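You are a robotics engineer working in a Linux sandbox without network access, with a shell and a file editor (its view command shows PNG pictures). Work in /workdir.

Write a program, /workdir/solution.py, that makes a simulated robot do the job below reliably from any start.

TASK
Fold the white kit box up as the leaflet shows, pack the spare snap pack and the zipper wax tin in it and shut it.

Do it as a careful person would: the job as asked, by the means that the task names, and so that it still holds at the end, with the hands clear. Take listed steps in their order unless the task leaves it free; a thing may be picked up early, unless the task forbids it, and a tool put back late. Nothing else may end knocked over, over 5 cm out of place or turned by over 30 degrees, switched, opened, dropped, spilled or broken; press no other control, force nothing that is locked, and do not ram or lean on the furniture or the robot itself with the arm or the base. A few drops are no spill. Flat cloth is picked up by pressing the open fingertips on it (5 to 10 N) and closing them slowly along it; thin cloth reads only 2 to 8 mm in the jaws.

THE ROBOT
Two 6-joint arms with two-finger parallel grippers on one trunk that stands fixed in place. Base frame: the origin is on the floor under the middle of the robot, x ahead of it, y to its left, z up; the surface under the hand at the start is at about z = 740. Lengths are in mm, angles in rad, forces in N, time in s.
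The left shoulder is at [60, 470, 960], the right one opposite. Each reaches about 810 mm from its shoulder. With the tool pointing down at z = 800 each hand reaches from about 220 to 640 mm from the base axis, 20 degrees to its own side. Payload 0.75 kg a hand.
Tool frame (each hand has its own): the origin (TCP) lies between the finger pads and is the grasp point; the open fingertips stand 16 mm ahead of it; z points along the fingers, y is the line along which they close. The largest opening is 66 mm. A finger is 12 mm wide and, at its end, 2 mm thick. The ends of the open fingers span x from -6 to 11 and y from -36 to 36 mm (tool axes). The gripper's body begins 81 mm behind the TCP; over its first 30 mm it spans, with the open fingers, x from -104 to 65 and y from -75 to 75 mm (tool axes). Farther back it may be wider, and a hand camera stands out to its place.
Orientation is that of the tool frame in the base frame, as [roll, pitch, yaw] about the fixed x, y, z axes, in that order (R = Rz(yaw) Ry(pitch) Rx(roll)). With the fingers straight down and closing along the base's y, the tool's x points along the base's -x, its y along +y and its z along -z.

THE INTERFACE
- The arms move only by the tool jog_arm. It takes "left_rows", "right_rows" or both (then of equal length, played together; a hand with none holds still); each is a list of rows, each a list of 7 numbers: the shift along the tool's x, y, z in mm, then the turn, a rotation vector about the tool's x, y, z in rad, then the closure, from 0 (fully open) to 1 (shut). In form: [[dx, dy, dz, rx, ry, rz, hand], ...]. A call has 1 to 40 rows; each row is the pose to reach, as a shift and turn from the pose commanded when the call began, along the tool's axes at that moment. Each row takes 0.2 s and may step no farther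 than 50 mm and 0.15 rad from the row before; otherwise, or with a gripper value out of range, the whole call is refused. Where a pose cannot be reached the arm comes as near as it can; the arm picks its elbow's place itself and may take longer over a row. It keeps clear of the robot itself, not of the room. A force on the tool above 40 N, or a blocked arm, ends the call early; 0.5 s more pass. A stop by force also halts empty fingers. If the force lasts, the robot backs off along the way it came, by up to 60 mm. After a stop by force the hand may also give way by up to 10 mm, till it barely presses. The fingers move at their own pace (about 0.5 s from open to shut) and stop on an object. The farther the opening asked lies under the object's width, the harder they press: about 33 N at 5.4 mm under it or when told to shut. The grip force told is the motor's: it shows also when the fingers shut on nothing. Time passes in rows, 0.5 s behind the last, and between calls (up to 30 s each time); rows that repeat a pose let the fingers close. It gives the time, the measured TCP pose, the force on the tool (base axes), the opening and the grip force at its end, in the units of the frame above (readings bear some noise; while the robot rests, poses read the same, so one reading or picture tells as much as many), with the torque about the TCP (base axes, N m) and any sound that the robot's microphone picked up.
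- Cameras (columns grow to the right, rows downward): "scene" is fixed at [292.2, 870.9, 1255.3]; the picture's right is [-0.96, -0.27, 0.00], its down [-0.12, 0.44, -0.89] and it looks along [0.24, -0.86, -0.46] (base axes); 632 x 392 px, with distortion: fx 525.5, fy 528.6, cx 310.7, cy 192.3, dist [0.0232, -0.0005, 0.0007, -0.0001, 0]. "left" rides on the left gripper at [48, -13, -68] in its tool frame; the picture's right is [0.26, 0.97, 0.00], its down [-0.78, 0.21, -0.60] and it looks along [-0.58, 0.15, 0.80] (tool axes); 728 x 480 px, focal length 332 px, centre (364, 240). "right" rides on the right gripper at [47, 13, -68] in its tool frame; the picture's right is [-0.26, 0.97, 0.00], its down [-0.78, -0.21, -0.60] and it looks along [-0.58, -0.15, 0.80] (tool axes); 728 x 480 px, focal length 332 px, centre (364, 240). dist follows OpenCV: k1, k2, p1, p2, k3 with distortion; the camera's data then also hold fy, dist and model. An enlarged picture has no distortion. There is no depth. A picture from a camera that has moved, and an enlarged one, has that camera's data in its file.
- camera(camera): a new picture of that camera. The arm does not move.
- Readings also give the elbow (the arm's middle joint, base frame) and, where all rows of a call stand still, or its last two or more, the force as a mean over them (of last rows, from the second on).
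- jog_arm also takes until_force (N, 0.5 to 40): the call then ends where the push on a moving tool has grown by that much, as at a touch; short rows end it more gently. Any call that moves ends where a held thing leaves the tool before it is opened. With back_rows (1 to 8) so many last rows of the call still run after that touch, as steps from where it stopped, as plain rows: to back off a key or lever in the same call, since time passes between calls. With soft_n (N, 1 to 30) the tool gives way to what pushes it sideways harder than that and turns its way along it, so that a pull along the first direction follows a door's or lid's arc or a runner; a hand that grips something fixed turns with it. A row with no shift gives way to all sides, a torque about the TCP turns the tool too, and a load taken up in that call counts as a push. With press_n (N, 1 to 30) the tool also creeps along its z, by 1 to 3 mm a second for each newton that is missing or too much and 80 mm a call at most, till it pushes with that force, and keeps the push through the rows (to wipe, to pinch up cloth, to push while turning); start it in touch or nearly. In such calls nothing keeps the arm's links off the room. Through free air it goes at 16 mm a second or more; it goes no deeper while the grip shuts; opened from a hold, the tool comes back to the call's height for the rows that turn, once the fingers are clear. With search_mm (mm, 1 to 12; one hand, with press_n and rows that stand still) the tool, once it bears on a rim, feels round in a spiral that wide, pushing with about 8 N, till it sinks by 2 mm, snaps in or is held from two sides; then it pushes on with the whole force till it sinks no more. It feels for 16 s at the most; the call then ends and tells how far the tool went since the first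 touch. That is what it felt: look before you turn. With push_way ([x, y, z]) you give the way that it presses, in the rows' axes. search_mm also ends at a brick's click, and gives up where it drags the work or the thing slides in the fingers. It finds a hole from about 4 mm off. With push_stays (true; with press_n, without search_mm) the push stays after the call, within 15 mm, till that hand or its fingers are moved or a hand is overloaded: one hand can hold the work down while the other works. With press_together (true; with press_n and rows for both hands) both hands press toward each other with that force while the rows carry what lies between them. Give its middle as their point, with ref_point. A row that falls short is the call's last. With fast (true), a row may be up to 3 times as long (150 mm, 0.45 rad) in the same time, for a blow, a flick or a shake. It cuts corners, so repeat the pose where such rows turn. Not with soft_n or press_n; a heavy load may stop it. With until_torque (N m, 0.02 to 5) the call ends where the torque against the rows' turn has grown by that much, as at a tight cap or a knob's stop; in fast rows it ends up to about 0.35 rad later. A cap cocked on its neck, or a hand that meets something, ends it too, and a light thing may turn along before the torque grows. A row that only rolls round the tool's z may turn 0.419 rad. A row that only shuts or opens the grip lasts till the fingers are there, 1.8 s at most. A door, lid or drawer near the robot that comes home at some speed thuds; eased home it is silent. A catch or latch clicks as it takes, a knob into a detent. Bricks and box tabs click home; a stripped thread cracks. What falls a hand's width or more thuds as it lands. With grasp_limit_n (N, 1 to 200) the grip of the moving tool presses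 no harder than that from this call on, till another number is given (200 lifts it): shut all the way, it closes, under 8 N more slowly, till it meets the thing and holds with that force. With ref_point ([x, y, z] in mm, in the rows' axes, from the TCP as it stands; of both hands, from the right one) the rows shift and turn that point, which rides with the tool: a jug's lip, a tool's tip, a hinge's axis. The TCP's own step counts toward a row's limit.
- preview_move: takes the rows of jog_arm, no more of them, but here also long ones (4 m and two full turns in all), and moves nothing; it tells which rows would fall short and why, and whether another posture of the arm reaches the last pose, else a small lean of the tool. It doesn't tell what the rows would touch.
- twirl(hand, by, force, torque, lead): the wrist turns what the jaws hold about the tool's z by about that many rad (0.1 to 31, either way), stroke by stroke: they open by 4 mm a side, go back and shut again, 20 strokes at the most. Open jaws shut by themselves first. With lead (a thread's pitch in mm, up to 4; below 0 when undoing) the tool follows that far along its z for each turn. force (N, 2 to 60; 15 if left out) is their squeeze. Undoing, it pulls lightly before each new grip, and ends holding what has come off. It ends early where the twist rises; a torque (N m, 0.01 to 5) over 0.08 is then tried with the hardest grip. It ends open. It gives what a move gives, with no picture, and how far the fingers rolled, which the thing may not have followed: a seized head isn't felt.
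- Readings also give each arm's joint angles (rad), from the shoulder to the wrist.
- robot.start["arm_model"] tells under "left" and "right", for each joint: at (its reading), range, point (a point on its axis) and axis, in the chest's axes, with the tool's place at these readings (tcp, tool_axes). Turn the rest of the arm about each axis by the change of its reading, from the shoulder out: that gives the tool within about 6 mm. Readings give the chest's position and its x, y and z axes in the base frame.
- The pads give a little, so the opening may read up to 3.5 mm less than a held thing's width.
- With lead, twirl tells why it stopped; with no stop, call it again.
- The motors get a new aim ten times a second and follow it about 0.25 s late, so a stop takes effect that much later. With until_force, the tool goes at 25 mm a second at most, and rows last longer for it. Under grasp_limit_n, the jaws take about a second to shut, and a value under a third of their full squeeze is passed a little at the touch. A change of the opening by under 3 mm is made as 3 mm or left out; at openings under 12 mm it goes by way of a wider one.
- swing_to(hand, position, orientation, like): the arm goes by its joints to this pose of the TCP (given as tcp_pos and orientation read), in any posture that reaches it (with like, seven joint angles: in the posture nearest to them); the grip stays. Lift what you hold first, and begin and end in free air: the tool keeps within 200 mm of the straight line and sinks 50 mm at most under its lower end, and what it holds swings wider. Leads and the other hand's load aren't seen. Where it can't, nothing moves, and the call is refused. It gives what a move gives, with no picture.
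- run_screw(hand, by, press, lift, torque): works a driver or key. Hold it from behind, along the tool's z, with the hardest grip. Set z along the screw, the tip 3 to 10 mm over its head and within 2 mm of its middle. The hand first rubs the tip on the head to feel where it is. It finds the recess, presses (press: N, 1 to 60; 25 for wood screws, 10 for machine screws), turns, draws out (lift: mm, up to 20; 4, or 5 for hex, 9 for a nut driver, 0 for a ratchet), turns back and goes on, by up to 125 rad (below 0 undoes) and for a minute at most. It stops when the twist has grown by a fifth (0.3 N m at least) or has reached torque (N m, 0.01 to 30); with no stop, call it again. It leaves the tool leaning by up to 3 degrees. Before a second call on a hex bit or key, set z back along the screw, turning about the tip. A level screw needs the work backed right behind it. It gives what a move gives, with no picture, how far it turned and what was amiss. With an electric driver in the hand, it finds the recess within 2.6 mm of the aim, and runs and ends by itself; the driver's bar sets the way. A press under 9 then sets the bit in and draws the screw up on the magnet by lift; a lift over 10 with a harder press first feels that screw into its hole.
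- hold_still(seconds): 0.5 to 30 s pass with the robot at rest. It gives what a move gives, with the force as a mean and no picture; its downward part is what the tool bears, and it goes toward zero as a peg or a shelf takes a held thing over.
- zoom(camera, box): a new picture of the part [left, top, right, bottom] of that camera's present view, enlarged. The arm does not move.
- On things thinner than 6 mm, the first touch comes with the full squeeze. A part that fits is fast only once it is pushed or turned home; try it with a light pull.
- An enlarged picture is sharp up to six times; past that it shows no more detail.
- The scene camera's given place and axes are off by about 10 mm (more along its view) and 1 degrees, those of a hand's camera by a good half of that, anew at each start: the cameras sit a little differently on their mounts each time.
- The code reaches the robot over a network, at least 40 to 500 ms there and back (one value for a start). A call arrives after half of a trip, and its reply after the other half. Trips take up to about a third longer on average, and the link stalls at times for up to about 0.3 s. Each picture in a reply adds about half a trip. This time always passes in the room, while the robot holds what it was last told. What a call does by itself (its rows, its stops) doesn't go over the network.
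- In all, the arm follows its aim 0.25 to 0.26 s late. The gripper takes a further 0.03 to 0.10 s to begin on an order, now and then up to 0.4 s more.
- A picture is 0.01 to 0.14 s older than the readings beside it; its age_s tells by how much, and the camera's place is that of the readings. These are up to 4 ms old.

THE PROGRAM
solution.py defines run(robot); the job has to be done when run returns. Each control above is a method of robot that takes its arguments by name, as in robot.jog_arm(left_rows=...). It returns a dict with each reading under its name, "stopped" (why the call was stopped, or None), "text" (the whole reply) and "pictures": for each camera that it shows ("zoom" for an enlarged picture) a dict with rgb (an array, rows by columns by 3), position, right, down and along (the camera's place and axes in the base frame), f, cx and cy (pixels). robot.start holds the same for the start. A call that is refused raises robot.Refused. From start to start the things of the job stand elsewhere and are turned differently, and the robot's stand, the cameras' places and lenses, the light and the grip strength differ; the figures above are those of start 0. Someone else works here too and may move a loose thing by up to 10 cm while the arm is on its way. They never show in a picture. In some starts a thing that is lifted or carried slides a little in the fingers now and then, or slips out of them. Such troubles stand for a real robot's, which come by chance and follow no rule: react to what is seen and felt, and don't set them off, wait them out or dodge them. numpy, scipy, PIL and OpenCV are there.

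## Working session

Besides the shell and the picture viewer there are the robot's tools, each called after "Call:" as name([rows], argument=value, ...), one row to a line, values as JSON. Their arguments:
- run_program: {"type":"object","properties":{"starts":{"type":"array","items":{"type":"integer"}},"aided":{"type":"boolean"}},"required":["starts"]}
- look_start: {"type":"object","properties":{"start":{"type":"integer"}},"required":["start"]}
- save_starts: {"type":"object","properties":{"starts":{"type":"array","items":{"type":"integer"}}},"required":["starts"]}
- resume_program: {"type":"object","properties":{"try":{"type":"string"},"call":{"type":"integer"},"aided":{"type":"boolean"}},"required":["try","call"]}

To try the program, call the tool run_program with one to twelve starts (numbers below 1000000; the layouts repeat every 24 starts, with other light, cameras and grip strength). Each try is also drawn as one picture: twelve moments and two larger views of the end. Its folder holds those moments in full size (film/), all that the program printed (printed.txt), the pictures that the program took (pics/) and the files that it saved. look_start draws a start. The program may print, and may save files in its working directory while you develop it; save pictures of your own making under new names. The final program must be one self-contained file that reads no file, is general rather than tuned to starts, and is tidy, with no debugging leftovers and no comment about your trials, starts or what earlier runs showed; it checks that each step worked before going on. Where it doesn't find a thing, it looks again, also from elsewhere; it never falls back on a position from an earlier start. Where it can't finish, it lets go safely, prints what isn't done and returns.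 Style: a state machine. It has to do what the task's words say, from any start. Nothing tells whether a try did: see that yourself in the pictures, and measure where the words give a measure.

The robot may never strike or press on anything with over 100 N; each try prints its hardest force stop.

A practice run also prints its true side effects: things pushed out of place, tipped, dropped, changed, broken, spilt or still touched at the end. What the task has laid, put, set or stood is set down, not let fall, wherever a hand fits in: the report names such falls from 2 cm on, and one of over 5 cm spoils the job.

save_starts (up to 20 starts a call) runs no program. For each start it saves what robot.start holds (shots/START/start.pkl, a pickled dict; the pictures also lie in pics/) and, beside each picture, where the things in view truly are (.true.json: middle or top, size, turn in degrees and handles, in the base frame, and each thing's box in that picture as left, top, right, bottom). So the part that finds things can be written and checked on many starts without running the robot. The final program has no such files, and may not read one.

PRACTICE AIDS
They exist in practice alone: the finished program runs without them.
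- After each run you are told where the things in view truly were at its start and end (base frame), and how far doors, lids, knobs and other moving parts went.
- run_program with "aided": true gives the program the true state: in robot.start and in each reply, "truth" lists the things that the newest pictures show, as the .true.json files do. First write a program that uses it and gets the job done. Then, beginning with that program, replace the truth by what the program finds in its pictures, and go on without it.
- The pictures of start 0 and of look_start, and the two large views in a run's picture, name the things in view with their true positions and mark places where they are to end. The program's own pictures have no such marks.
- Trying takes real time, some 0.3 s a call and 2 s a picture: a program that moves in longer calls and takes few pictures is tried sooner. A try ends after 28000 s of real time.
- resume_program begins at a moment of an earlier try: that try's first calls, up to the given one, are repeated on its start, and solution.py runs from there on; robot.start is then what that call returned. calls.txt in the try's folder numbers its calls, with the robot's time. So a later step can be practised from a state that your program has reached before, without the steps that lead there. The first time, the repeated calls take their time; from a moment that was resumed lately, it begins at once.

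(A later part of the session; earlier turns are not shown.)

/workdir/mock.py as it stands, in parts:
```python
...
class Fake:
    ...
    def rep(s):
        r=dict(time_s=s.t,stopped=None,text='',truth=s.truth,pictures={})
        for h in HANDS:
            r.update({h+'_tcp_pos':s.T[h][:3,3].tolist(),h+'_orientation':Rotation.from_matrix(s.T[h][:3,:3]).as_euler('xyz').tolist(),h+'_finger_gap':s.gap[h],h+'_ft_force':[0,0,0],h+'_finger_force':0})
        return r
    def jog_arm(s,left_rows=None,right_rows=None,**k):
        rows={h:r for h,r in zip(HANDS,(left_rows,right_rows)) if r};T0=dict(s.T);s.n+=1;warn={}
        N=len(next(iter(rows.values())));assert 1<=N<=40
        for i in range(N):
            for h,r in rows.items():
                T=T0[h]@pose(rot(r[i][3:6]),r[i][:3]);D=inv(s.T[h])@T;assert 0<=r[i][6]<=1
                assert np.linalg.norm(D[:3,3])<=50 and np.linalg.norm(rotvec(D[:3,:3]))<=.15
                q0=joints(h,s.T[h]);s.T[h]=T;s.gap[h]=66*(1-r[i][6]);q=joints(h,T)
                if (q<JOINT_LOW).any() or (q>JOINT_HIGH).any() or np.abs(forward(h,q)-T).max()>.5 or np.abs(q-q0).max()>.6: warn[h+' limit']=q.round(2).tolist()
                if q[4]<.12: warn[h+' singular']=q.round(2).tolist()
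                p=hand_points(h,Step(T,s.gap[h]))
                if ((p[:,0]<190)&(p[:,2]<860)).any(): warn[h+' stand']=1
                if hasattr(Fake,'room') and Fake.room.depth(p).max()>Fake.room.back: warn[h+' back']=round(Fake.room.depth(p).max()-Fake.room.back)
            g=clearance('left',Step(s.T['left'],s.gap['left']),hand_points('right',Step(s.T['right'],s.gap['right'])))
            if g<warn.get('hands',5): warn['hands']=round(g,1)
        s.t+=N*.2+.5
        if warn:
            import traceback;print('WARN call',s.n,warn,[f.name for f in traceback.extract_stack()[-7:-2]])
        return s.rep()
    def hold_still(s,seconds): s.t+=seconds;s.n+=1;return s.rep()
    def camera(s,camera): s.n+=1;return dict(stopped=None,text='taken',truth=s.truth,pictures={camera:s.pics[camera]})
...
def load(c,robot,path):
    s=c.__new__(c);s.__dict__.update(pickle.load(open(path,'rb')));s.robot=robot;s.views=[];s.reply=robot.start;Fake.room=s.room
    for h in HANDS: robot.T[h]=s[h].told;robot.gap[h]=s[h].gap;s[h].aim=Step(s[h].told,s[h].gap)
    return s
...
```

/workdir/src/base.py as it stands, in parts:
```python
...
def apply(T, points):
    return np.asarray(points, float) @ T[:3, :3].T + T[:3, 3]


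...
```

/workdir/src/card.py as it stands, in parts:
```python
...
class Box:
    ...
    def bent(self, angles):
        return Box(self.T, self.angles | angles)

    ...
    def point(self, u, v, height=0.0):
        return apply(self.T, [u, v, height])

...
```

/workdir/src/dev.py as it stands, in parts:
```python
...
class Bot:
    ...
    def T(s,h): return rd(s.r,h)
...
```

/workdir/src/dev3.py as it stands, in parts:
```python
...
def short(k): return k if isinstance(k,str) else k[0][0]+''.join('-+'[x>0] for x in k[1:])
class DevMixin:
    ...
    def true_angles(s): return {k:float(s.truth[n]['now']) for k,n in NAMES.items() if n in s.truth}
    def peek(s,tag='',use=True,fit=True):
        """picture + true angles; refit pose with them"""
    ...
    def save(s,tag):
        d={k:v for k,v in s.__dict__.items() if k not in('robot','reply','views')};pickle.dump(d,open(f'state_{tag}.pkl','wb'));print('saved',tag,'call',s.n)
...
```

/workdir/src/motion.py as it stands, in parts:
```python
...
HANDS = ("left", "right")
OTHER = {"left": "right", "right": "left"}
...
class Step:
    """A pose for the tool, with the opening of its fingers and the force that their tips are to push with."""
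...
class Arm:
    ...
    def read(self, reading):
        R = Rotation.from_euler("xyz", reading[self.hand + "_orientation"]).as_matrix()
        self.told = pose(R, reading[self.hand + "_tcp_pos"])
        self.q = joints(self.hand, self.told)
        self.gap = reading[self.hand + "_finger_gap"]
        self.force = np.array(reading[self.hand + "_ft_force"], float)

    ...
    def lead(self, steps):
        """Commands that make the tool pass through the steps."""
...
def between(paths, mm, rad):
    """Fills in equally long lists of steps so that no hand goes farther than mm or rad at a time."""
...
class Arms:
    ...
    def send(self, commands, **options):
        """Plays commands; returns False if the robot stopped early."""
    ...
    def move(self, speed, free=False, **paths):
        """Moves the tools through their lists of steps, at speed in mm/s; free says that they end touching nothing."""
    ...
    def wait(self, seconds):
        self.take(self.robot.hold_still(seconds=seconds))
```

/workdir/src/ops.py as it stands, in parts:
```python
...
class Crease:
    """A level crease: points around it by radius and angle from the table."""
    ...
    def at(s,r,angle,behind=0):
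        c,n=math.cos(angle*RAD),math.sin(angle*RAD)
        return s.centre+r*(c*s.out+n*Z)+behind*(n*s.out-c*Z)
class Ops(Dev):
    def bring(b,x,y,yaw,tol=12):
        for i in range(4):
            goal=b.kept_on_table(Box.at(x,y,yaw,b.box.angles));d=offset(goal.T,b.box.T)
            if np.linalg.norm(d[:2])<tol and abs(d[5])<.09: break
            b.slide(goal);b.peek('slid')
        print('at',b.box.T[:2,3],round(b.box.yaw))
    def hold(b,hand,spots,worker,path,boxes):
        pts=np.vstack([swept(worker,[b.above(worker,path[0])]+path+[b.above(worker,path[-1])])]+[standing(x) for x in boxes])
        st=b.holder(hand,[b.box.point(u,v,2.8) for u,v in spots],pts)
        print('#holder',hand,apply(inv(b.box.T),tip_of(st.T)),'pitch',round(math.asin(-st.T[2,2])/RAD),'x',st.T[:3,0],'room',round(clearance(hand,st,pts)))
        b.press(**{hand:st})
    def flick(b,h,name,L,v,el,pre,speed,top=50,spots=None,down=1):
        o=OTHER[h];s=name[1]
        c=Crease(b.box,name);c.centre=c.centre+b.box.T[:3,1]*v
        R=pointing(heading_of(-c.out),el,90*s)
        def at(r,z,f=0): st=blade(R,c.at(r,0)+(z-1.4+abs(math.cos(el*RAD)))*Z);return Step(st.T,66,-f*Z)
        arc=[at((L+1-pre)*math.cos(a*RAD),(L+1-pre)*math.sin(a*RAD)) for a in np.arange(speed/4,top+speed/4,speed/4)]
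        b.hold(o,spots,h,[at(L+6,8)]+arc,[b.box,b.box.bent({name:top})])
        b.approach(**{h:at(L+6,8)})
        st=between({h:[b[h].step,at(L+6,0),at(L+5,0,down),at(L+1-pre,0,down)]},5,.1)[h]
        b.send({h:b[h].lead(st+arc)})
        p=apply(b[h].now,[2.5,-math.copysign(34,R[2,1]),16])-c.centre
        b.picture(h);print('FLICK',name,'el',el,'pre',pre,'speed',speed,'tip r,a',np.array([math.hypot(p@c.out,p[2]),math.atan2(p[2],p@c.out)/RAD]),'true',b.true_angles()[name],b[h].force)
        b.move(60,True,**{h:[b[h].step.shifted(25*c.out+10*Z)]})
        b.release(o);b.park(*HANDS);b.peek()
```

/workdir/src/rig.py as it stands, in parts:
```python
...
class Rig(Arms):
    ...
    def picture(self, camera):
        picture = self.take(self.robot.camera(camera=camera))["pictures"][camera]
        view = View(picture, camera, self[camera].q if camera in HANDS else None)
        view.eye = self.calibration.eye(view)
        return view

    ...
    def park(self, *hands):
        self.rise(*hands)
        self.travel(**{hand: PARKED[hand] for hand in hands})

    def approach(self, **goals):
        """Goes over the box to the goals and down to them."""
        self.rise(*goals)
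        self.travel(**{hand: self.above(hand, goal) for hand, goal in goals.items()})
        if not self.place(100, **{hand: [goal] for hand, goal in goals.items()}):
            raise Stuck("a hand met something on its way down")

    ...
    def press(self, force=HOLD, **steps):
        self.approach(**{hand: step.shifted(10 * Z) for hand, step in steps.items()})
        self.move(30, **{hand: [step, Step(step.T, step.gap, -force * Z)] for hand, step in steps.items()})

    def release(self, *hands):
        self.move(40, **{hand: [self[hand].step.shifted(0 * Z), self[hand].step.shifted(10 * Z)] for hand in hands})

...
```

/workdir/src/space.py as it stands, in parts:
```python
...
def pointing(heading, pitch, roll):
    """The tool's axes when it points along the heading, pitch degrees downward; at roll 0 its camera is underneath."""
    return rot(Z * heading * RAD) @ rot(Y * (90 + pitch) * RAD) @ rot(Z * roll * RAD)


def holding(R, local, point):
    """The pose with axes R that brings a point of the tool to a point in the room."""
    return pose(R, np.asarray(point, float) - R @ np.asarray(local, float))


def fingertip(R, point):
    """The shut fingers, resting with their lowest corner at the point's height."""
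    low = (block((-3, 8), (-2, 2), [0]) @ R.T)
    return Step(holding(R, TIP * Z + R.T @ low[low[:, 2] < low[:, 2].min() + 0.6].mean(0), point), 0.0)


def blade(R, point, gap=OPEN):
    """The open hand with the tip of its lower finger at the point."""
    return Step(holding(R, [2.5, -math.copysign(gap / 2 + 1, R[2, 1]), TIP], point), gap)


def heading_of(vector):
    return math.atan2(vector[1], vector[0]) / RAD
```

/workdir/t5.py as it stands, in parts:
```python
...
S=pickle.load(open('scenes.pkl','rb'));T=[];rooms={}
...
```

```bash
cd /workdir && python - <<'E'
import re
s=open('src/ops.py').read()
a=s.index("        st=between(");b=s.index("        p=apply(b[h].now")
s=s[:a]+"""        def where():
            p=apply(b[h].now,[2.5,-math.copysign(34,R[2,1]),16])-c.centre;return np.array([p@c.out,p@c.axis,p[2]+1.4])
        b.move(25,**{h:[at(L+6,0),at(L+5,0,down)]});w0=where()
        b.move(20,**{h:[at(L+1-pre,0,down)]});print(w0,where(),b[h].force)
        b.send({h:b[h].lead([at(L+1-pre,0,0)]+arc)})
"""+s[b:]
open('src/ops.py','w').write(s)
E
cat > solution.py <<'E'
import sys; sys.path.insert(0,'/workdir/src')
from ops import *
def run(robot):
    b=Ops.load(robot,'/workdir/runs/031_start20/state_A.pkl')
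    b.flick('right',('side',1),55,0,85,12,60,spots=[(-30,0),(-50,0)],down=2)
    b.flick('left',('side',-1),55,0,85,12,30,spots=[(30,0),(50,0)],down=2)
    b.flick('left',('wing',-1),47.2,199,75,12,45,spots=[(30,190),(50,190)],down=2)
    b.flick('right',('wing',1),47.2,199,60,12,45,spots=[(-30,190),(-50,190)],down=2)
E
python mock.py 20
```

```text
#holder left [-27.3   0.2   4. ] pitch 66 x [ 0.1 -0.9  0.4] room 19
#holder right [47.1  0.5  3.1] pitch 85 x [0.1 1.  0.1] room 15
#holder right [ 26.1 194.8   7.9] pitch 50 x [-0.6 -0.5 -0.6] room 15
WARN call 42 {'left limit': [-0.55, 1.33, 0.2, -0.16, 1.48, -0.6]} ['<module>', 'run', 'flick']
#holder left [-25.1 195.5   6.1] pitch 66 x [-0.7  0.6 -0.4] room 18
WARN call 54 {'right back': 10, 'right limit': [0.49, 1.32, 0.2, 0.48, 1.42, 0.36]} ['run', 'flick', 'approach', 'travel', 'move']
WARN call 55 {'right limit': [0.49, 1.39, 0.2, 0.49, 1.36, 0.33], 'right back': 11} ['run', 'flick', 'approach', 'place', 'move']
WARN call 56 {'right limit': [0.49, 1.39, 0.2, 0.49, 1.36, 0.33], 'right back': 11} ['run', 'flick', 'approach', 'place', 'move']
WARN call 57 {'right limit': [0.49, 1.39, 0.2, 0.49, 1.36, 0.33], 'right back': 11} ['run', 'flick', 'approach', 'place', 'move']
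WARN call 58 {'right limit': [0.49, 1.4, 0.2, 0.49, 1.35, 0.33], 'right back': 10} ['<module>', 'run', 'flick', 'move']
WARN call 59 {'right limit': [0.52, 1.4, 0.2, 0.49, 1.33, 0.35], 'right back': 4} ['<module>', 'run', 'flick', 'move']
WARN call 60 {'right limit': [0.54, 1.35, 0.2, 0.48, 1.37, 0.39], 'right back': 1} ['<module>', 'run', 'flick']
WARN call 62 {'right limit': [0.53, 1.24, 0.42, 0.49, 1.28, 0.33]} ['<module>', 'run', 'flick', 'move']
20 ok 66 calls 101 s; cpu 2
```

Call:
resume_program(try="031_start20", call=58, aided=true)

```text
start 20: the program ran to its end; ended at 257 s after 76 calls; force stops 0; side effects: none; picture: runs/035_start20/film.png
truly, at the start (base frame, mm): white kit box middle [463.0, 6.0, 741.0], turned 1.0 degrees; spare snap pack middle [494.0, -266.0, 749.0], turned 61.0 degrees; white kit box inside top [463.0, 8.0, 743.0], turned 1.0 degrees; zipper wax tin middle [401.0, -258.0, 749.0], turned 152.0 degrees; white kit box left back ear middle [347.0, 97.0, 741.0], turned to 0.0 degrees (shut 90.0, open 0.0); white kit box left side middle [349.0, 4.0, 741.0], turned to 0.0 degrees (shut 90.0, open 0.0); white kit box left lid wing middle [357.0, 190.0, 741.0], turned to 0.0 degrees (shut 90.0, open 0.0); white kit box back wall middle [461.0, 100.0, 741.0], turned to -0.0 degrees (shut 90.0, open 0.0); white kit box lid middle [460.0, 189.0, 741.0], turned to 0.0 degrees (shut 90.0, open 0.0); white kit box left front ear middle [351.0, -89.0, 741.0], turned to -0.0 degrees (shut 90.0, open 0.0); white kit box inner wall middle [466.0, -150.0, 741.0], turned to -0.0 degrees (shut 90.0, open 0.0); white kit box front wall middle [465.0, -88.0, 741.0], turned to -0.0 degrees (shut 90.0, open 0.0);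 white kit box lid flap middle [458.0, 274.0, 741.0], turned to 0.0 degrees (shut 90.0, open 0.0); white kit box wall top middle [465.0, -119.0, 741.0], turned to -0.0 degrees (shut 90.0, open 0.0); white kit box right back ear middle [575.0, 100.0, 741.0], turned to 0.0 degrees (shut 90.0, open 0.0); white kit box right lid wing middle [562.0, 194.0, 741.0], turned to 0.0 degrees (shut 90.0, open 0.0)
truly, at the end (base frame, mm): white kit box middle [379.0, 23.0, 742.0], turned -88.0 degrees; spare snap pack middle [494.0, -266.0, 749.0], turned 61.0 degrees; white kit box inside top [381.0, 23.0, 743.0], turned -88.0 degrees; zipper wax tin middle [401.0, -258.0, 749.0], turned 152.0 degrees; white kit box left side middle [375.0, 136.0, 749.0], turned to 16.7 degrees (shut 90.0, open 0.0); white kit box left front ear middle [282.0, 132.0, 749.0], turned to 0.0 degrees (shut 90.0, open 0.0); white kit box right front ear middle [292.0, -94.0, 744.0], turned to 0.0 degrees (shut 90.0, open 0.0); white kit box right side middle [384.0, -91.0, 744.0], turned to 4.3 degrees (shut 90.0, open 0.0); white kit box left back ear middle [467.0, 140.0, 749.0], turned to 0.0 degrees (shut 90.0, open 0.0); white kit box right back ear middle [477.0, -87.0, 744.0], turned to 0.1 degrees (shut 90.0, open 0.0); white kit box front wall middle [285.0, 20.0, 742.0], turned to 0.0 degrees (shut 90.0, open 0.0); white kit box wall top middle [254.0, 18.0, 742.0], turned to 0.0 degrees (shut 90.0, open 0.0); white kit box inner wall middle [224.0, 17.0, 742.0], turned to 0.0 degrees (shut 90.0, open 0.0); white kit box back wall middle [474.0, 27.0, 742.0], turned to -0.0 degrees (shut 90.0, open 0.0); white kit box left lid wing middle [561.0, 133.0, 742.0], turned to 1.3 degrees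 (shut 90.0, open 0.0); white kit box right lid wing middle [570.0, -71.0, 742.0], turned to 0.1 degrees (shut 90.0, open 0.0)
truly, parts that move: white kit box left back ear turns from 90 (shut) to 0 (open) degrees: 0 at the start, 0 to 0 on the way, 0 at the end; white kit box left side turns from 90 (shut) to 0 (open) degrees: 0 at the start, 0 to 42.6 on the way, 16.7 at the end; white kit box left lid wing turns from 90 (shut) to 0 (open) degrees: 0 at the start, 0 to 1.3 on the way, 1.3 at the end; white kit box back wall turns from 90 (shut) to 0 (open) degrees: -0 at the start, -0 to -0 on the way, -0 at the end; white kit box lid turns from 90 (shut) to 0 (open) degrees: 0 at the start, 0 to 0 on the way, 0 at the end; white kit box left front ear turns from 90 (shut) to 0 (open) degrees: -0 at the start, -0 to -0 on the way, 0 at the end; white kit box inner wall turns from 90 (shut) to 0 (open) degrees: -0 at the start, -0 to -0 on the way, 0 at the end; white kit box front wall turns from 90 (shut) to 0 (open) degrees: -0 at the start, -0 to 0.1 on the way, 0 at the end
#holder left [-27.3   0.2   4. ] pitch 66 x [ 0.1 -0.9  0.4] room 19
[60.1 -2.3  0.9] [55.1 -2.6  0.3] [ -7.8 -15.   11.5]
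FLICK ('side', 1) el 85 pre 12 speed 60 tip r,a [42.3 48.5] true 4.3 [-4.8 -4.5  0.2]
 #78 t=164 s+=4 moved [-0.3  2.9 -0.1] fit 0.86 tilt 0
#holder right [47.1  0.5  3.1] pitch 85 x [0.1 1.  0.1] room 15
[60.5  0.2  0.2] [55.1  2.4  0. ] [-10.9  18.2   8.9]
FLICK ('side', -1) el 85 pre 12 speed 30 tip r,a [51.9 41.6] true 42.6 [-4.1 14.5  2.4]
 #96 t=197 s-=17 s+=4 moved [ 1.3 -3.1 -1.2] fit 0.79 tilt 0
#holder right [ 30.8 192.9   3.9] pitch 58 x [-0.7  0.7 -0. ] room 25
[54.1  0.1  1.1] [49.4  1.7  1.1] [-15.3  12.5   6.5]
FLICK ('wing', -1) el 75 pre 12 speed 45 tip r,a [39.  51.3] true 1.3 [-1.7  1.  -3.4]
 #114 t=227 s-=17 w-=1 s+=4 moved [-4.5 -3.3 -0.1] fit 0.79 tilt 0
#holder left [-25.2 195.5   6.1] pitch 66 x [-0.7  0.6 -0.4] room 19
  ! 122 ['right hand out of reach, approached as far as the arm can: row 18 (row 18: joint 2 at its end (1 is at the shoulder); short by 5.0 mm and 0.0 rad)']
  ! 123 ['right hand out of reach, approached as far as the arm can: row 2 (row 2: joint 2 at its end (1 is at the shoulder); short by 19.0 mm and 0.0 rad)']
  ! 124 ['right hand out of reach, approached as far as the arm can: row 2 (row 2: joint 2 at its end (1 is at the shoulder); short by 12.0 mm and 0.017 rad)']
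  ! 125 ['right hand out of reach, approached as far as the arm can: row 1 (row 1: joint 2 at its end (1 is at the shoulder); short by 7.0 mm and 0.0 rad)']
  ! 126 ['right hand out of reach, approached as far as the arm can: row 2 (row 2: joint 2 at its end (1 is at the shoulder); short by 6.0 mm and 0.0 rad)']
[55.9  5.8  8.4] [44.8  9.  12.2] [-0.4 -0.6  1.7]
FLICK ('wing', 1) el 60 pre 12 speed 45 tip r,a [58.2 60.4] true 0.1 [ 4.3  2.1 -3.9]
 #134 t=256 s-=17 w-=1 s+=4 moved [-2.5  1.8  0. ] fit 0.78 tilt 0
```

```bash
cd /workdir && cat > solution.py <<'E'
import sys; sys.path.insert(0,'/workdir/src')
from ops import *
np.set_printoptions(precision=2)
def run(robot):
    b=Ops.load(robot,'/workdir/runs/031_start20/state_A.pkl')
    s,h=1,'right'
    b.press(16,left=fingertip(pointing(-60,52,0),b.box.point(-30,0,2.8)));b.peek()
    first=True
    for el in (96,88,78):
      for pre in (6,9,13):
        c=Crease(b.box,('side',s));R=pointing(heading_of(-c.out),el,90*s)
        def at(r,z,f=0): st=blade(R,c.at(r,0)+(z-1.4+abs(math.cos(el*RAD)))*Z);return Step(st.T,66,-f*Z)
        def where():
            p=apply(b[h].now,[2.5,-math.copysign(34,(c.out@R[:,1])*-1),16])-c.centre;return np.array([p@c.out,p[2]+1.4])
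        if el>90:
            def at(r,z,f=0): return Step(holding(R,[2.5,-math.copysign(34,-(c.out@R[:,1])),16],c.at(r,0)+(z-1.4)*Z),66,-f*Z)
        if first: b.approach(**{h:at(61,8)});first=False
        else: b.move(60,True,**{h:[at(64,12),at(61,8)]})
        b.move(25,**{h:[at(61,0),at(60,0,2)]});w0=where()
        b.move(20,**{h:[at(56-pre,0,2)]});w1=where()
        b.move(20,**{h:[at(56-pre,0,0),at(56-pre,9)]});o=[]
        for k in range(4):
            w2=where();b.picture(h);a=b.truth['right side']['now'];o.append(f'({w2[0]:.1f} z{w2[1]-w1[1]:.1f} e{55*math.sin(a*RAD):.1f})')
            if a<.8: break
            b.wait(1)
        print(el,pre,w0,w1,*o,b[h].force)
      b.move(60,True,**{h:[at(64,12)]});b.peek()
E
python mock.py 20
```

```text
20 ok 58 calls 56 s; cpu 1
```

Call:
resume_program(try="031_start20", call=58, aided=true)

```text
start 20: the program ran to its end; ended at 225 s after 80 calls; force stops 1, the hardest at 40 N; side effects: none; picture: runs/036_start20/film.png
truly, at the start (base frame, mm): white kit box middle [463.0, 6.0, 741.0], turned 1.0 degrees; spare snap pack middle [494.0, -266.0, 749.0], turned 61.0 degrees; white kit box inside top [463.0, 8.0, 743.0], turned 1.0 degrees; zipper wax tin middle [401.0, -258.0, 749.0], turned 152.0 degrees; white kit box left back ear middle [347.0, 97.0, 741.0], turned to 0.0 degrees (shut 90.0, open 0.0); white kit box left side middle [349.0, 4.0, 741.0], turned to 0.0 degrees (shut 90.0, open 0.0); white kit box left lid wing middle [357.0, 190.0, 741.0], turned to 0.0 degrees (shut 90.0, open 0.0); white kit box back wall middle [461.0, 100.0, 741.0], turned to -0.0 degrees (shut 90.0, open 0.0); white kit box lid middle [460.0, 189.0, 741.0], turned to 0.0 degrees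 (shut 90.0, open 0.0); white kit box left front ear middle [351.0, -89.0, 741.0], turned to -0.0 degrees (shut 90.0, open 0.0); white kit box inner wall middle [466.0, -150.0, 741.0], turned to -0.0 degrees (shut 90.0, open 0.0); white kit box front wall middle [465.0, -88.0, 741.0], turned to -0.0 degrees (shut 90.0, open 0.0); white kit box lid flap middle [458.0, 274.0, 741.0], turned to 0.0 degrees (shut 90.0, open 0.0); white kit box wall top middle [465.0, -119.0, 741.0], turned to -0.0 degrees (shut 90.0, open 0.0); white kit box right back ear middle [575.0, 100.0, 741.0], turned to 0.0 degrees (shut 90.0, open 0.0); white kit box right lid wing middle [562.0, 194.0, 741.0], turned to 0.0 degrees (shut 90.0, open 0.0)
truly, at the end (base frame, mm): white kit box middle [390.0, 62.0, 742.0], turned -86.0 degrees; spare snap pack middle [494.0, -266.0, 749.0], turned 61.0 degrees; white kit box inside top [391.0, 62.0, 743.0], turned -86.0 degrees; white kit box right side middle [397.0, -52.0, 742.0], turned to 0.0 degrees (shut 90.0, open 0.0); white kit box front wall middle [296.0, 56.0, 741.0], turned to -0.0 degrees (shut 90.0, open 0.0); white kit box right back ear middle [489.0, -46.0, 742.0], turned to 0.0 degrees (shut 90.0, open 0.0); white kit box right front ear middle [304.0, -58.0, 742.0], turned to 0.0 degrees (shut 90.0, open 0.0); white kit box back wall middle [484.0, 68.0, 741.0], turned to 0.0 degrees (shut 90.0, open 0.0); white kit box left side middle [382.0, 176.0, 742.0], turned to 0.2 degrees (shut 90.0, open 0.0); white kit box wall top middle [265.0, 54.0, 741.0], turned to 0.0 degrees (shut 90.0, open 0.0); white kit box left front ear middle [290.0, 170.0, 742.0], turned to 0.0 degrees (shut 90.0, open 0.0); white kit box inner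 wall middle [234.0, 52.0, 741.0], turned to 0.0 degrees (shut 90.0, open 0.0); white kit box left back ear middle [475.0, 182.0, 742.0], turned to 0.0 degrees (shut 90.0, open 0.0); white kit box right lid wing middle [582.0, -28.0, 742.0], turned to 0.1 degrees (shut 90.0, open 0.0); white kit box lid middle [573.0, 74.0, 741.0], turned to -0.0 degrees (shut 90.0, open 0.0); white kit box left lid wing middle [569.0, 176.0, 742.0], turned to 0.1 degrees (shut 90.0, open 0.0)
truly, parts that move: white kit box left back ear turns from 90 (shut) to 0 (open) degrees: 0 at the start, 0 to 0 on the way, 0 at the end; white kit box left side turns from 90 (shut) to 0 (open) degrees: 0 at the start, 0 to 0.2 on the way, 0.2 at the end; white kit box left lid wing turns from 90 (shut) to 0 (open) degrees: 0 at the start, 0 to 0.1 on the way, 0.1 at the end; white kit box back wall turns from 90 (shut) to 0 (open) degrees: -0 at the start, -0 to -0 on the way, 0 at the end; white kit box lid turns from 90 (shut) to 0 (open) degrees: 0 at the start, 0 to 0 on the way, -0 at the end; white kit box left front ear turns from 90 (shut) to 0 (open) degrees: -0 at the start, -0 to -0 on the way, 0 at the end; white kit box inner wall turns from 90 (shut) to 0 (open) degrees: -0 at the start, -0 to -0 on the way, 0 at the end; white kit box front wall turns from 90 (shut) to 0 (open) degrees: -0 at the start, -0 to -0 on the way, -0 at the end
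 #65 t=142  moved [ 0.41 -0.32 -0.06] fit 0.79 tilt 0
96 6 [60.24  9.65] [58.36 10.13] (47.2 z0.1 e0.0) [-0.5 -2.3 -1.9]
96 9 [54.95  9.63] [49.95 10.38] (47.8 z0.1 e0.0) [-0.1  0.8 -2.4]
  ! 82 ['stopped in row 5 (right hand): the force on the tool passed its limit at 40 N (the readings are from after the stop); the commanded pose is now the measured one']
96 13 [58.98 10.11] [56.72 11.25] (37.8 z7.9 e0.0) [ 0.1  1.2 -3.2]
 #86 t=168  moved [0.99 2.32 1.15] fit 0.77 tilt 0
88 6 [61.33  1.55] [55.15  1.76] (49.5 z8.1 e0.3) [ 0.9  1.5 -4. ]
88 9 [61.43  1.65] [50.96  1.64] (45.8 z9.2 e0.3) [ 3.   3.5 -4.2]
88 13 [60.76  1.73] [47.18  2.21] (45.4 z4.9 e0.0) [ 5.6  5.6 -3.6]
 #103 t=187  moved [ 3.5  23.83 -0.41] fit 0.74 tilt 0
78 6 [59.54  0.71] [55.53  0.9 ] (49.4 z8.2 e1.2) (48.7 z9.3 e1.2) (48.3 z10.2 e1.2) (48.0 z11.1 e1.2) [ 1.7  2.3 -3.5]
78 9 [62.71  0.56] [53.88  0.74] (49.1 z10.5 e1.2) (49.0 z11.2 e1.2) (48.6 z12.0 e1.2) (48.3 z12.8 e1.2) [ 2.1  1.4 -2.3]
78 13 [60.96  0.65] [50.41  0.82] (43.3 z7.6 e7.9) (43.7 z7.8 e7.9) (41.2 z11.7 e0.0) [ 4.1  3.7 -3.8]
 #138 t=225  moved [-0.46 10.94 -0.75] fit 0.76 tilt 0
```

```bash
cd /workdir
python - <<'E'
s=open('src/ops.py').read()
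s=s[:s.index("    def flick")]+'''    def prise(b,h,name,L,v,el,pre,speed,top=42,spots=None,down=3,force=15):
        o=OTHER[h];s=name[1]
        c=Crease(b.box,name);c.centre=c.centre+b.box.T[:3,1]*v
        R=pointing(heading_of(-c.out),el,90*s)
        def at(r,a,z=0,f=0): st=blade(R,c.at(r,a)+(z-1.4+math.cos(el*RAD))*Z);return Step(st.T,66,-f*Z)
        def where():
            p=apply(b[h].now,[2.5,-math.copysign(34,R[2,1]),16])-c.centre;return p@c.out,p[2]+1.4-math.cos(el*RAD)
        angles=np.arange(speed/4,top+speed/4,speed/4)
        b.hold(o,spots,h,[at(L+7,0,8)]+[at(L-pre,a) for a in angles],[b.box,b.box.bent({name:top})],force)
        b.approach(**{h:at(L+7,0,8)})
        for k in range(6):
            b.move(25,**{h:[at(L+7,0),at(L+6,0,0,down)]});w0=where()
            b.move(20,**{h:[at(L+1-pre,0,0,down)]});r,z=where();f=b[h].force
            shift=r-L-1
            if shift>-pre+3:
                c.centre=c.centre+shift*c.out
                b.send({h:b[h].lead([at(L+1-pre,0)]+[at(L+1-pre,a) for a in angles])})
            r1,z1=where();b.picture(h);A=b.true_angles()[name]
            print('PRISE',short(name),k,'el',el,'pre',pre,'sp',speed,np.array([*w0,r,z]),'F',round(f@c.out,1),'end r,a',np.array([math.hypot(r1,z1),math.atan2(z1,r1)/RAD]),'true',A)
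            b.move(60,True,**{h:[at(L+12,0,max(z1,8)+4),at(L+7,0,8)]})
            if A>8: break
        b.release(o);b.park(*HANDS);b.peek()
'''
s=s.replace("def hold(b,hand,spots,worker,path,boxes)","def hold(b,hand,spots,worker,path,boxes,force=10)").replace("b.press(**{hand:st})","b.press(force,**{hand:st})")
open('src/ops.py','w').write(s)
E
cat > solution.py <<'E'
import sys; sys.path.insert(0,'/workdir/src')
from ops import *
def run(robot):
    b=Ops.load(robot,'/workdir/runs/031_start20/state_A.pkl')
    b.bring(372,-25,-90)
    b.save('A2')
    b.prise('right',('side',1),55,0,80,9,24,spots=[(-30,0),(-50,0)])
    b.prise('left',('side',-1),55,0,80,9,24,spots=[(30,0),(50,0)])
    b.prise('left',('wing',-1),47.2,195,78,9,24,spots=[(30,190),(50,190)])
    b.prise('right',('wing',1),47.2,195,78,9,24,spots=[(-30,190),(-50,190)])
E
python mock.py 20
```

```text
#holder left [-48.6  -2.    2.8] pitch 85 x [ 0.8  0.6 -0. ] room 14
#holder right [30.   3.2  3.3] pitch 75 x [-0.8  0.6 -0. ] room 15
#holder right [ 30.8 193.    3.6] pitch 66 x [-0.6  0.8 -0. ] room 20
WARN call 85 {'left limit': [-0.61, 1.3, 0.2, -0.12, 1.54, -0.61]} ['run', 'prise', 'approach', 'travel', 'move']
WARN call 86 {'left limit': [-0.61, 1.36, 0.2, -0.12, 1.47, -0.6]} ['run', 'prise', 'approach', 'place', 'move']
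WARN call 87 {'left limit': [-0.61, 1.36, 0.2, -0.12, 1.47, -0.6]} ['run', 'prise', 'approach', 'place', 'move']
WARN call 88 {'left limit': [-0.61, 1.36, 0.2, -0.12, 1.47, -0.6]} ['run', 'prise', 'approach', 'place', 'move']
WARN call 89 {'left limit': [-0.61, 1.38, 0.2, -0.12, 1.46, -0.6]} ['<module>', 'run', 'prise', 'move']
WARN call 90 {'left limit': [-0.63, 1.38, 0.2, -0.12, 1.46, -0.61]} ['<module>', 'run', 'prise', 'move']
WARN call 91 {'left limit': [-0.64, 1.34, 0.2, -0.12, 1.5, -0.63]} ['<module>', 'run', 'prise']
WARN call 93 {'left limit': [-0.61, 1.36, 0.2, -0.12, 1.47, -0.59]} ['<module>', 'run', 'prise', 'move']
WARN call 94 {'left limit': [-0.61, 1.38, 0.2, -0.12, 1.46, -0.59]} ['<module>', 'run', 'prise', 'move']
WARN call 95 {'left limit': [-0.63, 1.38, 0.2, -0.12, 1.46, -0.61]} ['<module>', 'run', 'prise', 'move']
WARN call 96 {'left limit': [-0.64, 1.34, 0.2, -0.12, 1.5, -0.63]} ['<module>', 'run', 'prise']
WARN call 98 {'left limit': [-0.61, 1.36, 0.2, -0.12, 1.47, -0.59]} ['<module>', 'run', 'prise', 'move']
WARN call 99 {'left limit': [-0.61, 1.38, 0.2, -0.12, 1.46, -0.59]} ['<module>', 'run', 'prise', 'move']
WARN call 100 {'left limit': [-0.63, 1.38, 0.2, -0.12, 1.46, -0.61]} ['<module>', 'run', 'prise', 'move']
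WARN call 101 {'left limit': [-0.64, 1.34, 0.2, -0.12, 1.5, -0.63]} ['<module>', 'run', 'prise']
WARN call 103 {'left limit': [-0.61, 1.36, 0.2, -0.12, 1.47, -0.59]} ['<module>', 'run', 'prise', 'move']
WARN call 104 {'left limit': [-0.61, 1.38, 0.2, -0.12, 1.46, -0.59]} ['<module>', 'run', 'prise', 'move']
WARN call 105 {'left limit': [-0.63, 1.38, 0.2, -0.12, 1.46, -0.61]} ['<module>', 'run', 'prise', 'move']
WARN call 106 {'left limit': [-0.64, 1.34, 0.2, -0.12, 1.5, -0.63]} ['<module>', 'run', 'prise']
WARN call 108 {'left limit': [-0.61, 1.36, 0.2, -0.12, 1.47, -0.59]} ['<module>', 'run', 'prise', 'move']
WARN call 109 {'left limit': [-0.61, 1.38, 0.2, -0.12, 1.46, -0.59]} ['<module>', 'run', 'prise', 'move']
WARN call 110 {'left limit': [-0.63, 1.38, 0.2, -0.12, 1.46, -0.61]} ['<module>', 'run', 'prise', 'move']
WARN call 111 {'left limit': [-0.64, 1.34, 0.2, -0.12, 1.5, -0.63]} ['<module>', 'run', 'prise']
WARN call 113 {'left limit': [-0.6, 1.36, 0.2, -0.12, 1.47, -0.59]} ['<module>', 'run', 'prise', 'move']
WARN call 114 {'left limit': [-0.61, 1.38, 0.2, -0.12, 1.46, -0.59]} ['<module>', 'run', 'prise', 'move']
WARN call 115 {'left limit': [-0.62, 1.38, 0.2, -0.12, 1.46, -0.61]} ['<module>', 'run', 'prise', 'move']
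WARN call 116 {'left limit': [-0.64, 1.34, 0.2, -0.12, 1.5, -0.63]} ['<module>', 'run', 'prise']
WARN call 118 {'left limit': [-0.6, 1.36, 0.2, -0.12, 1.47, -0.59]} ['<module>', 'run', 'prise', 'move']
WARN call 120 {'left limit': [-0.6, 1.3, 0.2, -0.12, 1.54, -0.6]} ['run', 'prise', 'park', 'rise', 'move']
#holder left [-27.  189.5   3.9] pitch 58 x [ 0.7  0.7 -0. ] room 23
20 ok 157 calls 191 s; cpu 3
```

Call:
resume_program(try="031_start20", call=58, aided=true)

```text
start 20: the program ran to its end; ended at 375 s after 149 calls; force stops 0; side effects: none; picture: runs/037_start20/film.png
truly, at the start (base frame, mm): white kit box middle [463.0, 6.0, 741.0], turned 1.0 degrees; spare snap pack middle [494.0, -266.0, 749.0], turned 61.0 degrees; white kit box inside top [463.0, 8.0, 743.0], turned 1.0 degrees; zipper wax tin middle [401.0, -258.0, 749.0], turned 152.0 degrees; white kit box left back ear middle [347.0, 97.0, 741.0], turned to 0.0 degrees (shut 90.0, open 0.0); white kit box left side middle [349.0, 4.0, 741.0], turned to 0.0 degrees (shut 90.0, open 0.0); white kit box left lid wing middle [357.0, 190.0, 741.0], turned to 0.0 degrees (shut 90.0, open 0.0); white kit box back wall middle [461.0, 100.0, 741.0], turned to -0.0 degrees (shut 90.0, open 0.0); white kit box lid middle [460.0, 189.0, 741.0], turned to 0.0 degrees (shut 90.0, open 0.0); white kit box left front ear middle [351.0, -89.0, 741.0], turned to -0.0 degrees (shut 90.0, open 0.0); white kit box inner wall middle [466.0, -150.0, 741.0], turned to -0.0 degrees (shut 90.0, open 0.0); white kit box front wall middle [465.0, -88.0, 741.0], turned to -0.0 degrees (shut 90.0, open 0.0); white kit box lid flap middle [458.0, 274.0, 741.0], turned to 0.0 degrees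 (shut 90.0, open 0.0); white kit box wall top middle [465.0, -119.0, 741.0], turned to -0.0 degrees (shut 90.0, open 0.0); white kit box right back ear middle [575.0, 100.0, 741.0], turned to 0.0 degrees (shut 90.0, open 0.0); white kit box right lid wing middle [562.0, 194.0, 741.0], turned to 0.0 degrees (shut 90.0, open 0.0)
truly, at the end (base frame, mm): white kit box middle [362.0, -25.0, 742.0], turned -91.0 degrees; spare snap pack middle [494.0, -266.0, 749.0], turned 61.0 degrees; white kit box inside top [363.0, -25.0, 743.0], turned -91.0 degrees; zipper wax tin middle [401.0, -258.0, 749.0], turned 152.0 degrees; white kit box right side middle [360.0, -139.0, 746.0], turned to 8.5 degrees (shut 90.0, open 0.0); white kit box right front ear middle [268.0, -138.0, 746.0], turned to 0.1 degrees (shut 90.0, open 0.0); white kit box left side middle [363.0, 89.0, 746.0], turned to 9.4 degrees (shut 90.0, open 0.0); white kit box left front ear middle [270.0, 90.0, 746.0], turned to 0.0 degrees (shut 90.0, open 0.0); white kit box right back ear middle [453.0, -140.0, 746.0], turned to 0.0 degrees (shut 90.0, open 0.0); white kit box left back ear middle [455.0, 88.0, 746.0], turned to 0.0 degrees (shut 90.0, open 0.0); white kit box front wall middle [267.0, -24.0, 741.0], turned to -0.2 degrees (shut 90.0, open 0.0); white kit box wall top middle [236.0, -24.0, 741.0], turned to 0.0 degrees (shut 90.0, open 0.0); white kit box inner wall middle [206.0, -23.0, 741.0], turned to 0.0 degrees (shut 90.0, open 0.0); white kit box back wall middle [456.0, -26.0, 742.0], turned to -0.0 degrees (shut 90.0, open 0.0); white kit box right lid wing middle [547.0, -129.0, 742.0], turned to 0.5 degrees (shut 90.0, open 0.0); white kit box left lid wing middle [549.0,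 75.0, 742.0], turned to 0.1 degrees (shut 90.0, open 0.0)
truly, parts that move: white kit box left back ear turns from 90 (shut) to 0 (open) degrees: 0 at the start, 0 to 0 on the way, 0 at the end; white kit box left side turns from 90 (shut) to 0 (open) degrees: 0 at the start, 0 to 29.9 on the way, 9.4 at the end; white kit box left lid wing turns from 90 (shut) to 0 (open) degrees: 0 at the start, 0 to 0.1 on the way, 0.1 at the end; white kit box back wall turns from 90 (shut) to 0 (open) degrees: -0 at the start, -0 to -0 on the way, -0 at the end; white kit box lid turns from 90 (shut) to 0 (open) degrees: 0 at the start, 0 to 0 on the way, 0 at the end; white kit box left front ear turns from 90 (shut) to 0 (open) degrees: -0 at the start, -0 to -0 on the way, 0 at the end; white kit box inner wall turns from 90 (shut) to 0 (open) degrees: -0 at the start, -0 to -0 on the way, 0 at the end; white kit box front wall turns from 90 (shut) to 0 (open) degrees: -0 at the start, -0.2 to -0 on the way, -0.2 at the end
rad)']
  ! 129 ['left hand out of reach, approached as far as the arm can: row 1 (row 1: joint 2 at its end (1 is at the shoulder); short by 8.0 mm and 0.017 rad)']
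  ! 130 ['left hand out of reach, approached as far as the arm can: row 1 (row 1: joint 2 at its end (1 is at the shoulder); short by 5.0 mm and 0.0 rad)']
  ! 131 ['left hand out of reach, approached as far as the arm can: row 3 (row 3: joint 2 at its end (1 is at the shoulder); short by 6.0 mm and 0.017 rad)']
PRISE w- 0 el 78 pre 9 sp 24 [64.8 19.8 55.7 15.6] F 8.2 end r,a [71.3 54.2] true 0.0
  ! 136 ['left hand out of reach, approached as far as the arm can: row 3 (row 3: joint 2 at its end (1 is at the shoulder); short by 6.0 mm and 0.017 rad)']
PRISE w- 1 el 78 pre 9 sp 24 [58.7 27.3 48.2 28.8] F 7.7 end r,a [77.6 58.7] true 0.0
  ! 141 ['left hand out of reach, approached as far as the arm can: row 4 (row 4: joint 2 at its end (1 is at the shoulder); short by 4.0 mm and 0.017 rad)']
PRISE w- 2 el 78 pre 9 sp 24 [55.4 33.7 43.2 36.8] F 8.2 end r,a [83.3 61.6] true 0.0
  ! 146 ['left hand out of reach, approached as far as the arm can: row 4 (row 4: joint 2 at its end (1 is at the shoulder); short by 5.0 mm and 0.017 rad)']
PRISE w- 3 el 78 pre 9 sp 24 [54.6 36.7 44.6 40.8] F 3.1 end r,a [90.4 64.7] true 0.0
  ! 151 ['left hand out of reach, approached as far as the arm can: row 7 (row 7: joint 2 at its end (1 is at the shoulder); short by 6.0 mm and 0.017 rad)']
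PRISE w- 4 el 78 pre 9 sp 24 [56.  31.4 46.6 34.1] F 8.7 end r,a [84.3 62.7] true 0.0
  ! 156 ['left hand out of reach, approached as far as the arm can: row 5 (row 5: joint 2 at its end (1 is at the shoulder); short by 4.0 mm and 0.017 rad)']
PRISE w- 5 el 78 pre 9 sp 24 [56.5 30.6 45.3 39. ] F -2.1 end r,a [81.5 60.6] true 0.0
 #164 t=309 s-=9 s+=8 moved [-1.6 -1.5 -0.1] fit 0.82 tilt 0
#holder left [-27.  189.6   3.9] pitch 58 x [ 0.7  0.7 -0. ] room 22
PRISE w+ 0 el 78 pre 9 sp 24 [52.9  1.3 49.   1. ] F 11.7 end r,a [38.7 42.5] true -0.0
PRISE w+ 1 el 78 pre 9 sp 24 [54.2  0.9 49.5  1.1] F 12.6 end r,a [42.7 41.5] true 0.5
PRISE w+ 2 el 78 pre 9 sp 24 [55.3  0.9 49.5  1.1] F 14.0 end r,a [40.5 39.4] true 0.5
PRISE w+ 3 el 78 pre 9 sp 24 [57.2  1.2 52.2  1. ] F 11.6 end r,a [40.8 39.4] true 0.5
PRISE w+ 4 el 78 pre 9 sp 24 [54.4  1.1 52.   1.3] F 13.2 end r,a [39.3 39.2] true 0.5
PRISE w+ 5 el 78 pre 9 sp 24 [53.7  1.2 50.1  1.1] F 12.7 end r,a [37.9 40. ] true 0.5
 #207 t=375 s-=9 s+=8 moved [-2.4  1.2  0.9] fit 0.82 tilt 0
```

```bash
cd /workdir && grep -v '  !' runs/037_start20/printed.txt | head -16; python - <<'E'
import re
s=open('mock.py').read()
s=s.replace("        if warn:\n","        key=tuple(sorted(warn))\n        if warn and key!=getattr(s,'last',None):\n").replace("        return s.rep()\n    def hold_still","        if warn or s.n>getattr(s,'lastn',0)+3: s.last=key\n        if warn: s.lastn=s.n\n        return s.rep()\n    def hold_still")
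open('mock.py','w').write(s)
E
```

```text
slid #69 t=150  moved [ 4.7 15.4  0.3] fit 0.87 tilt 0
slid #80 t=168  moved [-1.2  3.9 -1.1] fit 0.86 tilt 0
at [370.8 -21.1] -91
saved A2 call 80
#holder left [-29.9   3.2   3.3] pitch 75 x [-0.8 -0.6 -0. ] room 14
PRISE s+ 0 el 80 pre 9 sp 24 [61.5  0.6 56.1  0.5] F 17.9 end r,a [53.1 29.4] true 28.8
 #100 t=199 s+=8 moved [-0.   2.6  0.2] fit 0.84 tilt 0
#holder right [29.9  3.2  3.3] pitch 75 x [-0.8  0.6 -0. ] room 13
PRISE s- 0 el 80 pre 9 sp 24 [59.5 -0.4 52.3 -0.2] F 15.3 end r,a [52.4 30. ] true 29.9
 #119 t=229 s-=9 s+=8 moved [-3.3 -6.9 -0.7] fit 0.81 tilt 0
#holder right [ 30.7 193.    3.6] pitch 66 x [-0.6  0.8 -0. ] room 18
PRISE w- 0 el 78 pre 9 sp 24 [64.8 19.8 55.7 15.6] F 8.2 end r,a [71.3 54.2] true 0.0
PRISE w- 1 el 78 pre 9 sp 24 [58.7 27.3 48.2 28.8] F 7.7 end r,a [77.6 58.7] true 0.0
PRISE w- 2 el 78 pre 9 sp 24 [55.4 33.7 43.2 36.8] F 8.2 end r,a [83.3 61.6] true 0.0
PRISE w- 3 el 78 pre 9 sp 24 [54.6 36.7 44.6 40.8] F 3.1 end r,a [90.4 64.7] true 0.0
PRISE w- 4 el 78 pre 9 sp 24 [56.  31.4 46.6 34.1] F 8.7 end r,a [84.3 62.7] true 0.0
```

```bash
cd /workdir
cat t5.py; python - <<'E'
import sys,pickle;sys.path.insert(0,'src')
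from dev3 import *
R=pickle.load(open('rooms.pkl','rb'));S=pickle.load(open('scenes.pkl','rb'))
for n in range(24):
    r=R[n];b=Box(S[n][1]);print(n,round(heading_of(r.inward)),round(r.edge),round(r.back),b.T[:2,3].round(),round(b.yaw),end=' | ')
E
```

```text
import sys; sys.path.insert(0,'src')
from room import *
import pickle
from PIL import Image
S=pickle.load(open('scenes.pkl','rb'));T=[];rooms={}
for s in range(24):
    d=pickle.load(open(f'shots/{s}/start.pkl','rb'));v=View(d['pictures']['scene'],'scene');v.eye=S[s][0]
    R=Room(v,Box(S[s][1]));print(s,round(heading_of(R.inward)),round(R.edge),round(R.back),end=' | ');rooms[s]=R
    r=4.4;xs=np.arange(800,130,-r);ys=np.arange(520,-400,-r);G=grid(xs,ys,TABLE);im,ok=v.colours(G);im=(im*ok[...,None]).astype('u1').copy()
    D=R.depth(G);im[np.abs(D)<r/2]=(0,255,0);im[np.abs(D-R.back)<r/2]=(255,0,0)
    cv2.putText(im,str(s),(3,14),0,.5,(0,255,0),2);T.append(im)
Image.fromarray(np.vstack([np.hstack(T[i:i+6]) for i in range(0,24,6)])).save('pics/m.png');pickle.dump(rooms,open('rooms.pkl','wb'))
0 0 310 365 [441.  39.] -12 | 1 0 260 340 [422. -42.] -14 | 2 0 260 376 [448.  65.] 35 | 3 0 261 354 [427.   3.] -2 | 4 0 175 446 [414. 114.] 136 | 5 0 258 366 [453.  -7.] 18 | 6 -1 258 359 [477. -48.] 25 | 7 0 258 360 [447. -22.] 21 | 8 0 258 363 [432. -19.] 21 | 9 0 256 377 [453.  70.] 13 | 10 0 310 400 [435.  42.] 2 | 11 1 260 363 [400.  32.] -29 | 12 0 253 374 [410.  29.] 11 | 13 0 260 400 [435. -34.] 34 | 14 44 312 337 [416. 293.] 67 | 15 0 264 360 [457.  19.] 12 | 16 0 261 348 [424. 148.] 150 | 17 0 306 351 [457.  62.] -16 | 18 -58 -120 297 [465.  27.] 9 | 19 0 255 369 [416.  -7.] 6 | 20 0 306 378 [463.   6.] 1 | 21 0 308 373 [441.  42.] -13 | 22 0 258 363 [370. -21.] -6 | 23 0 256 380 [456. 131.] 9 | 
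```

```bash
cd /workdir && python t5.py >/dev/null
```

```text
(no output)
```

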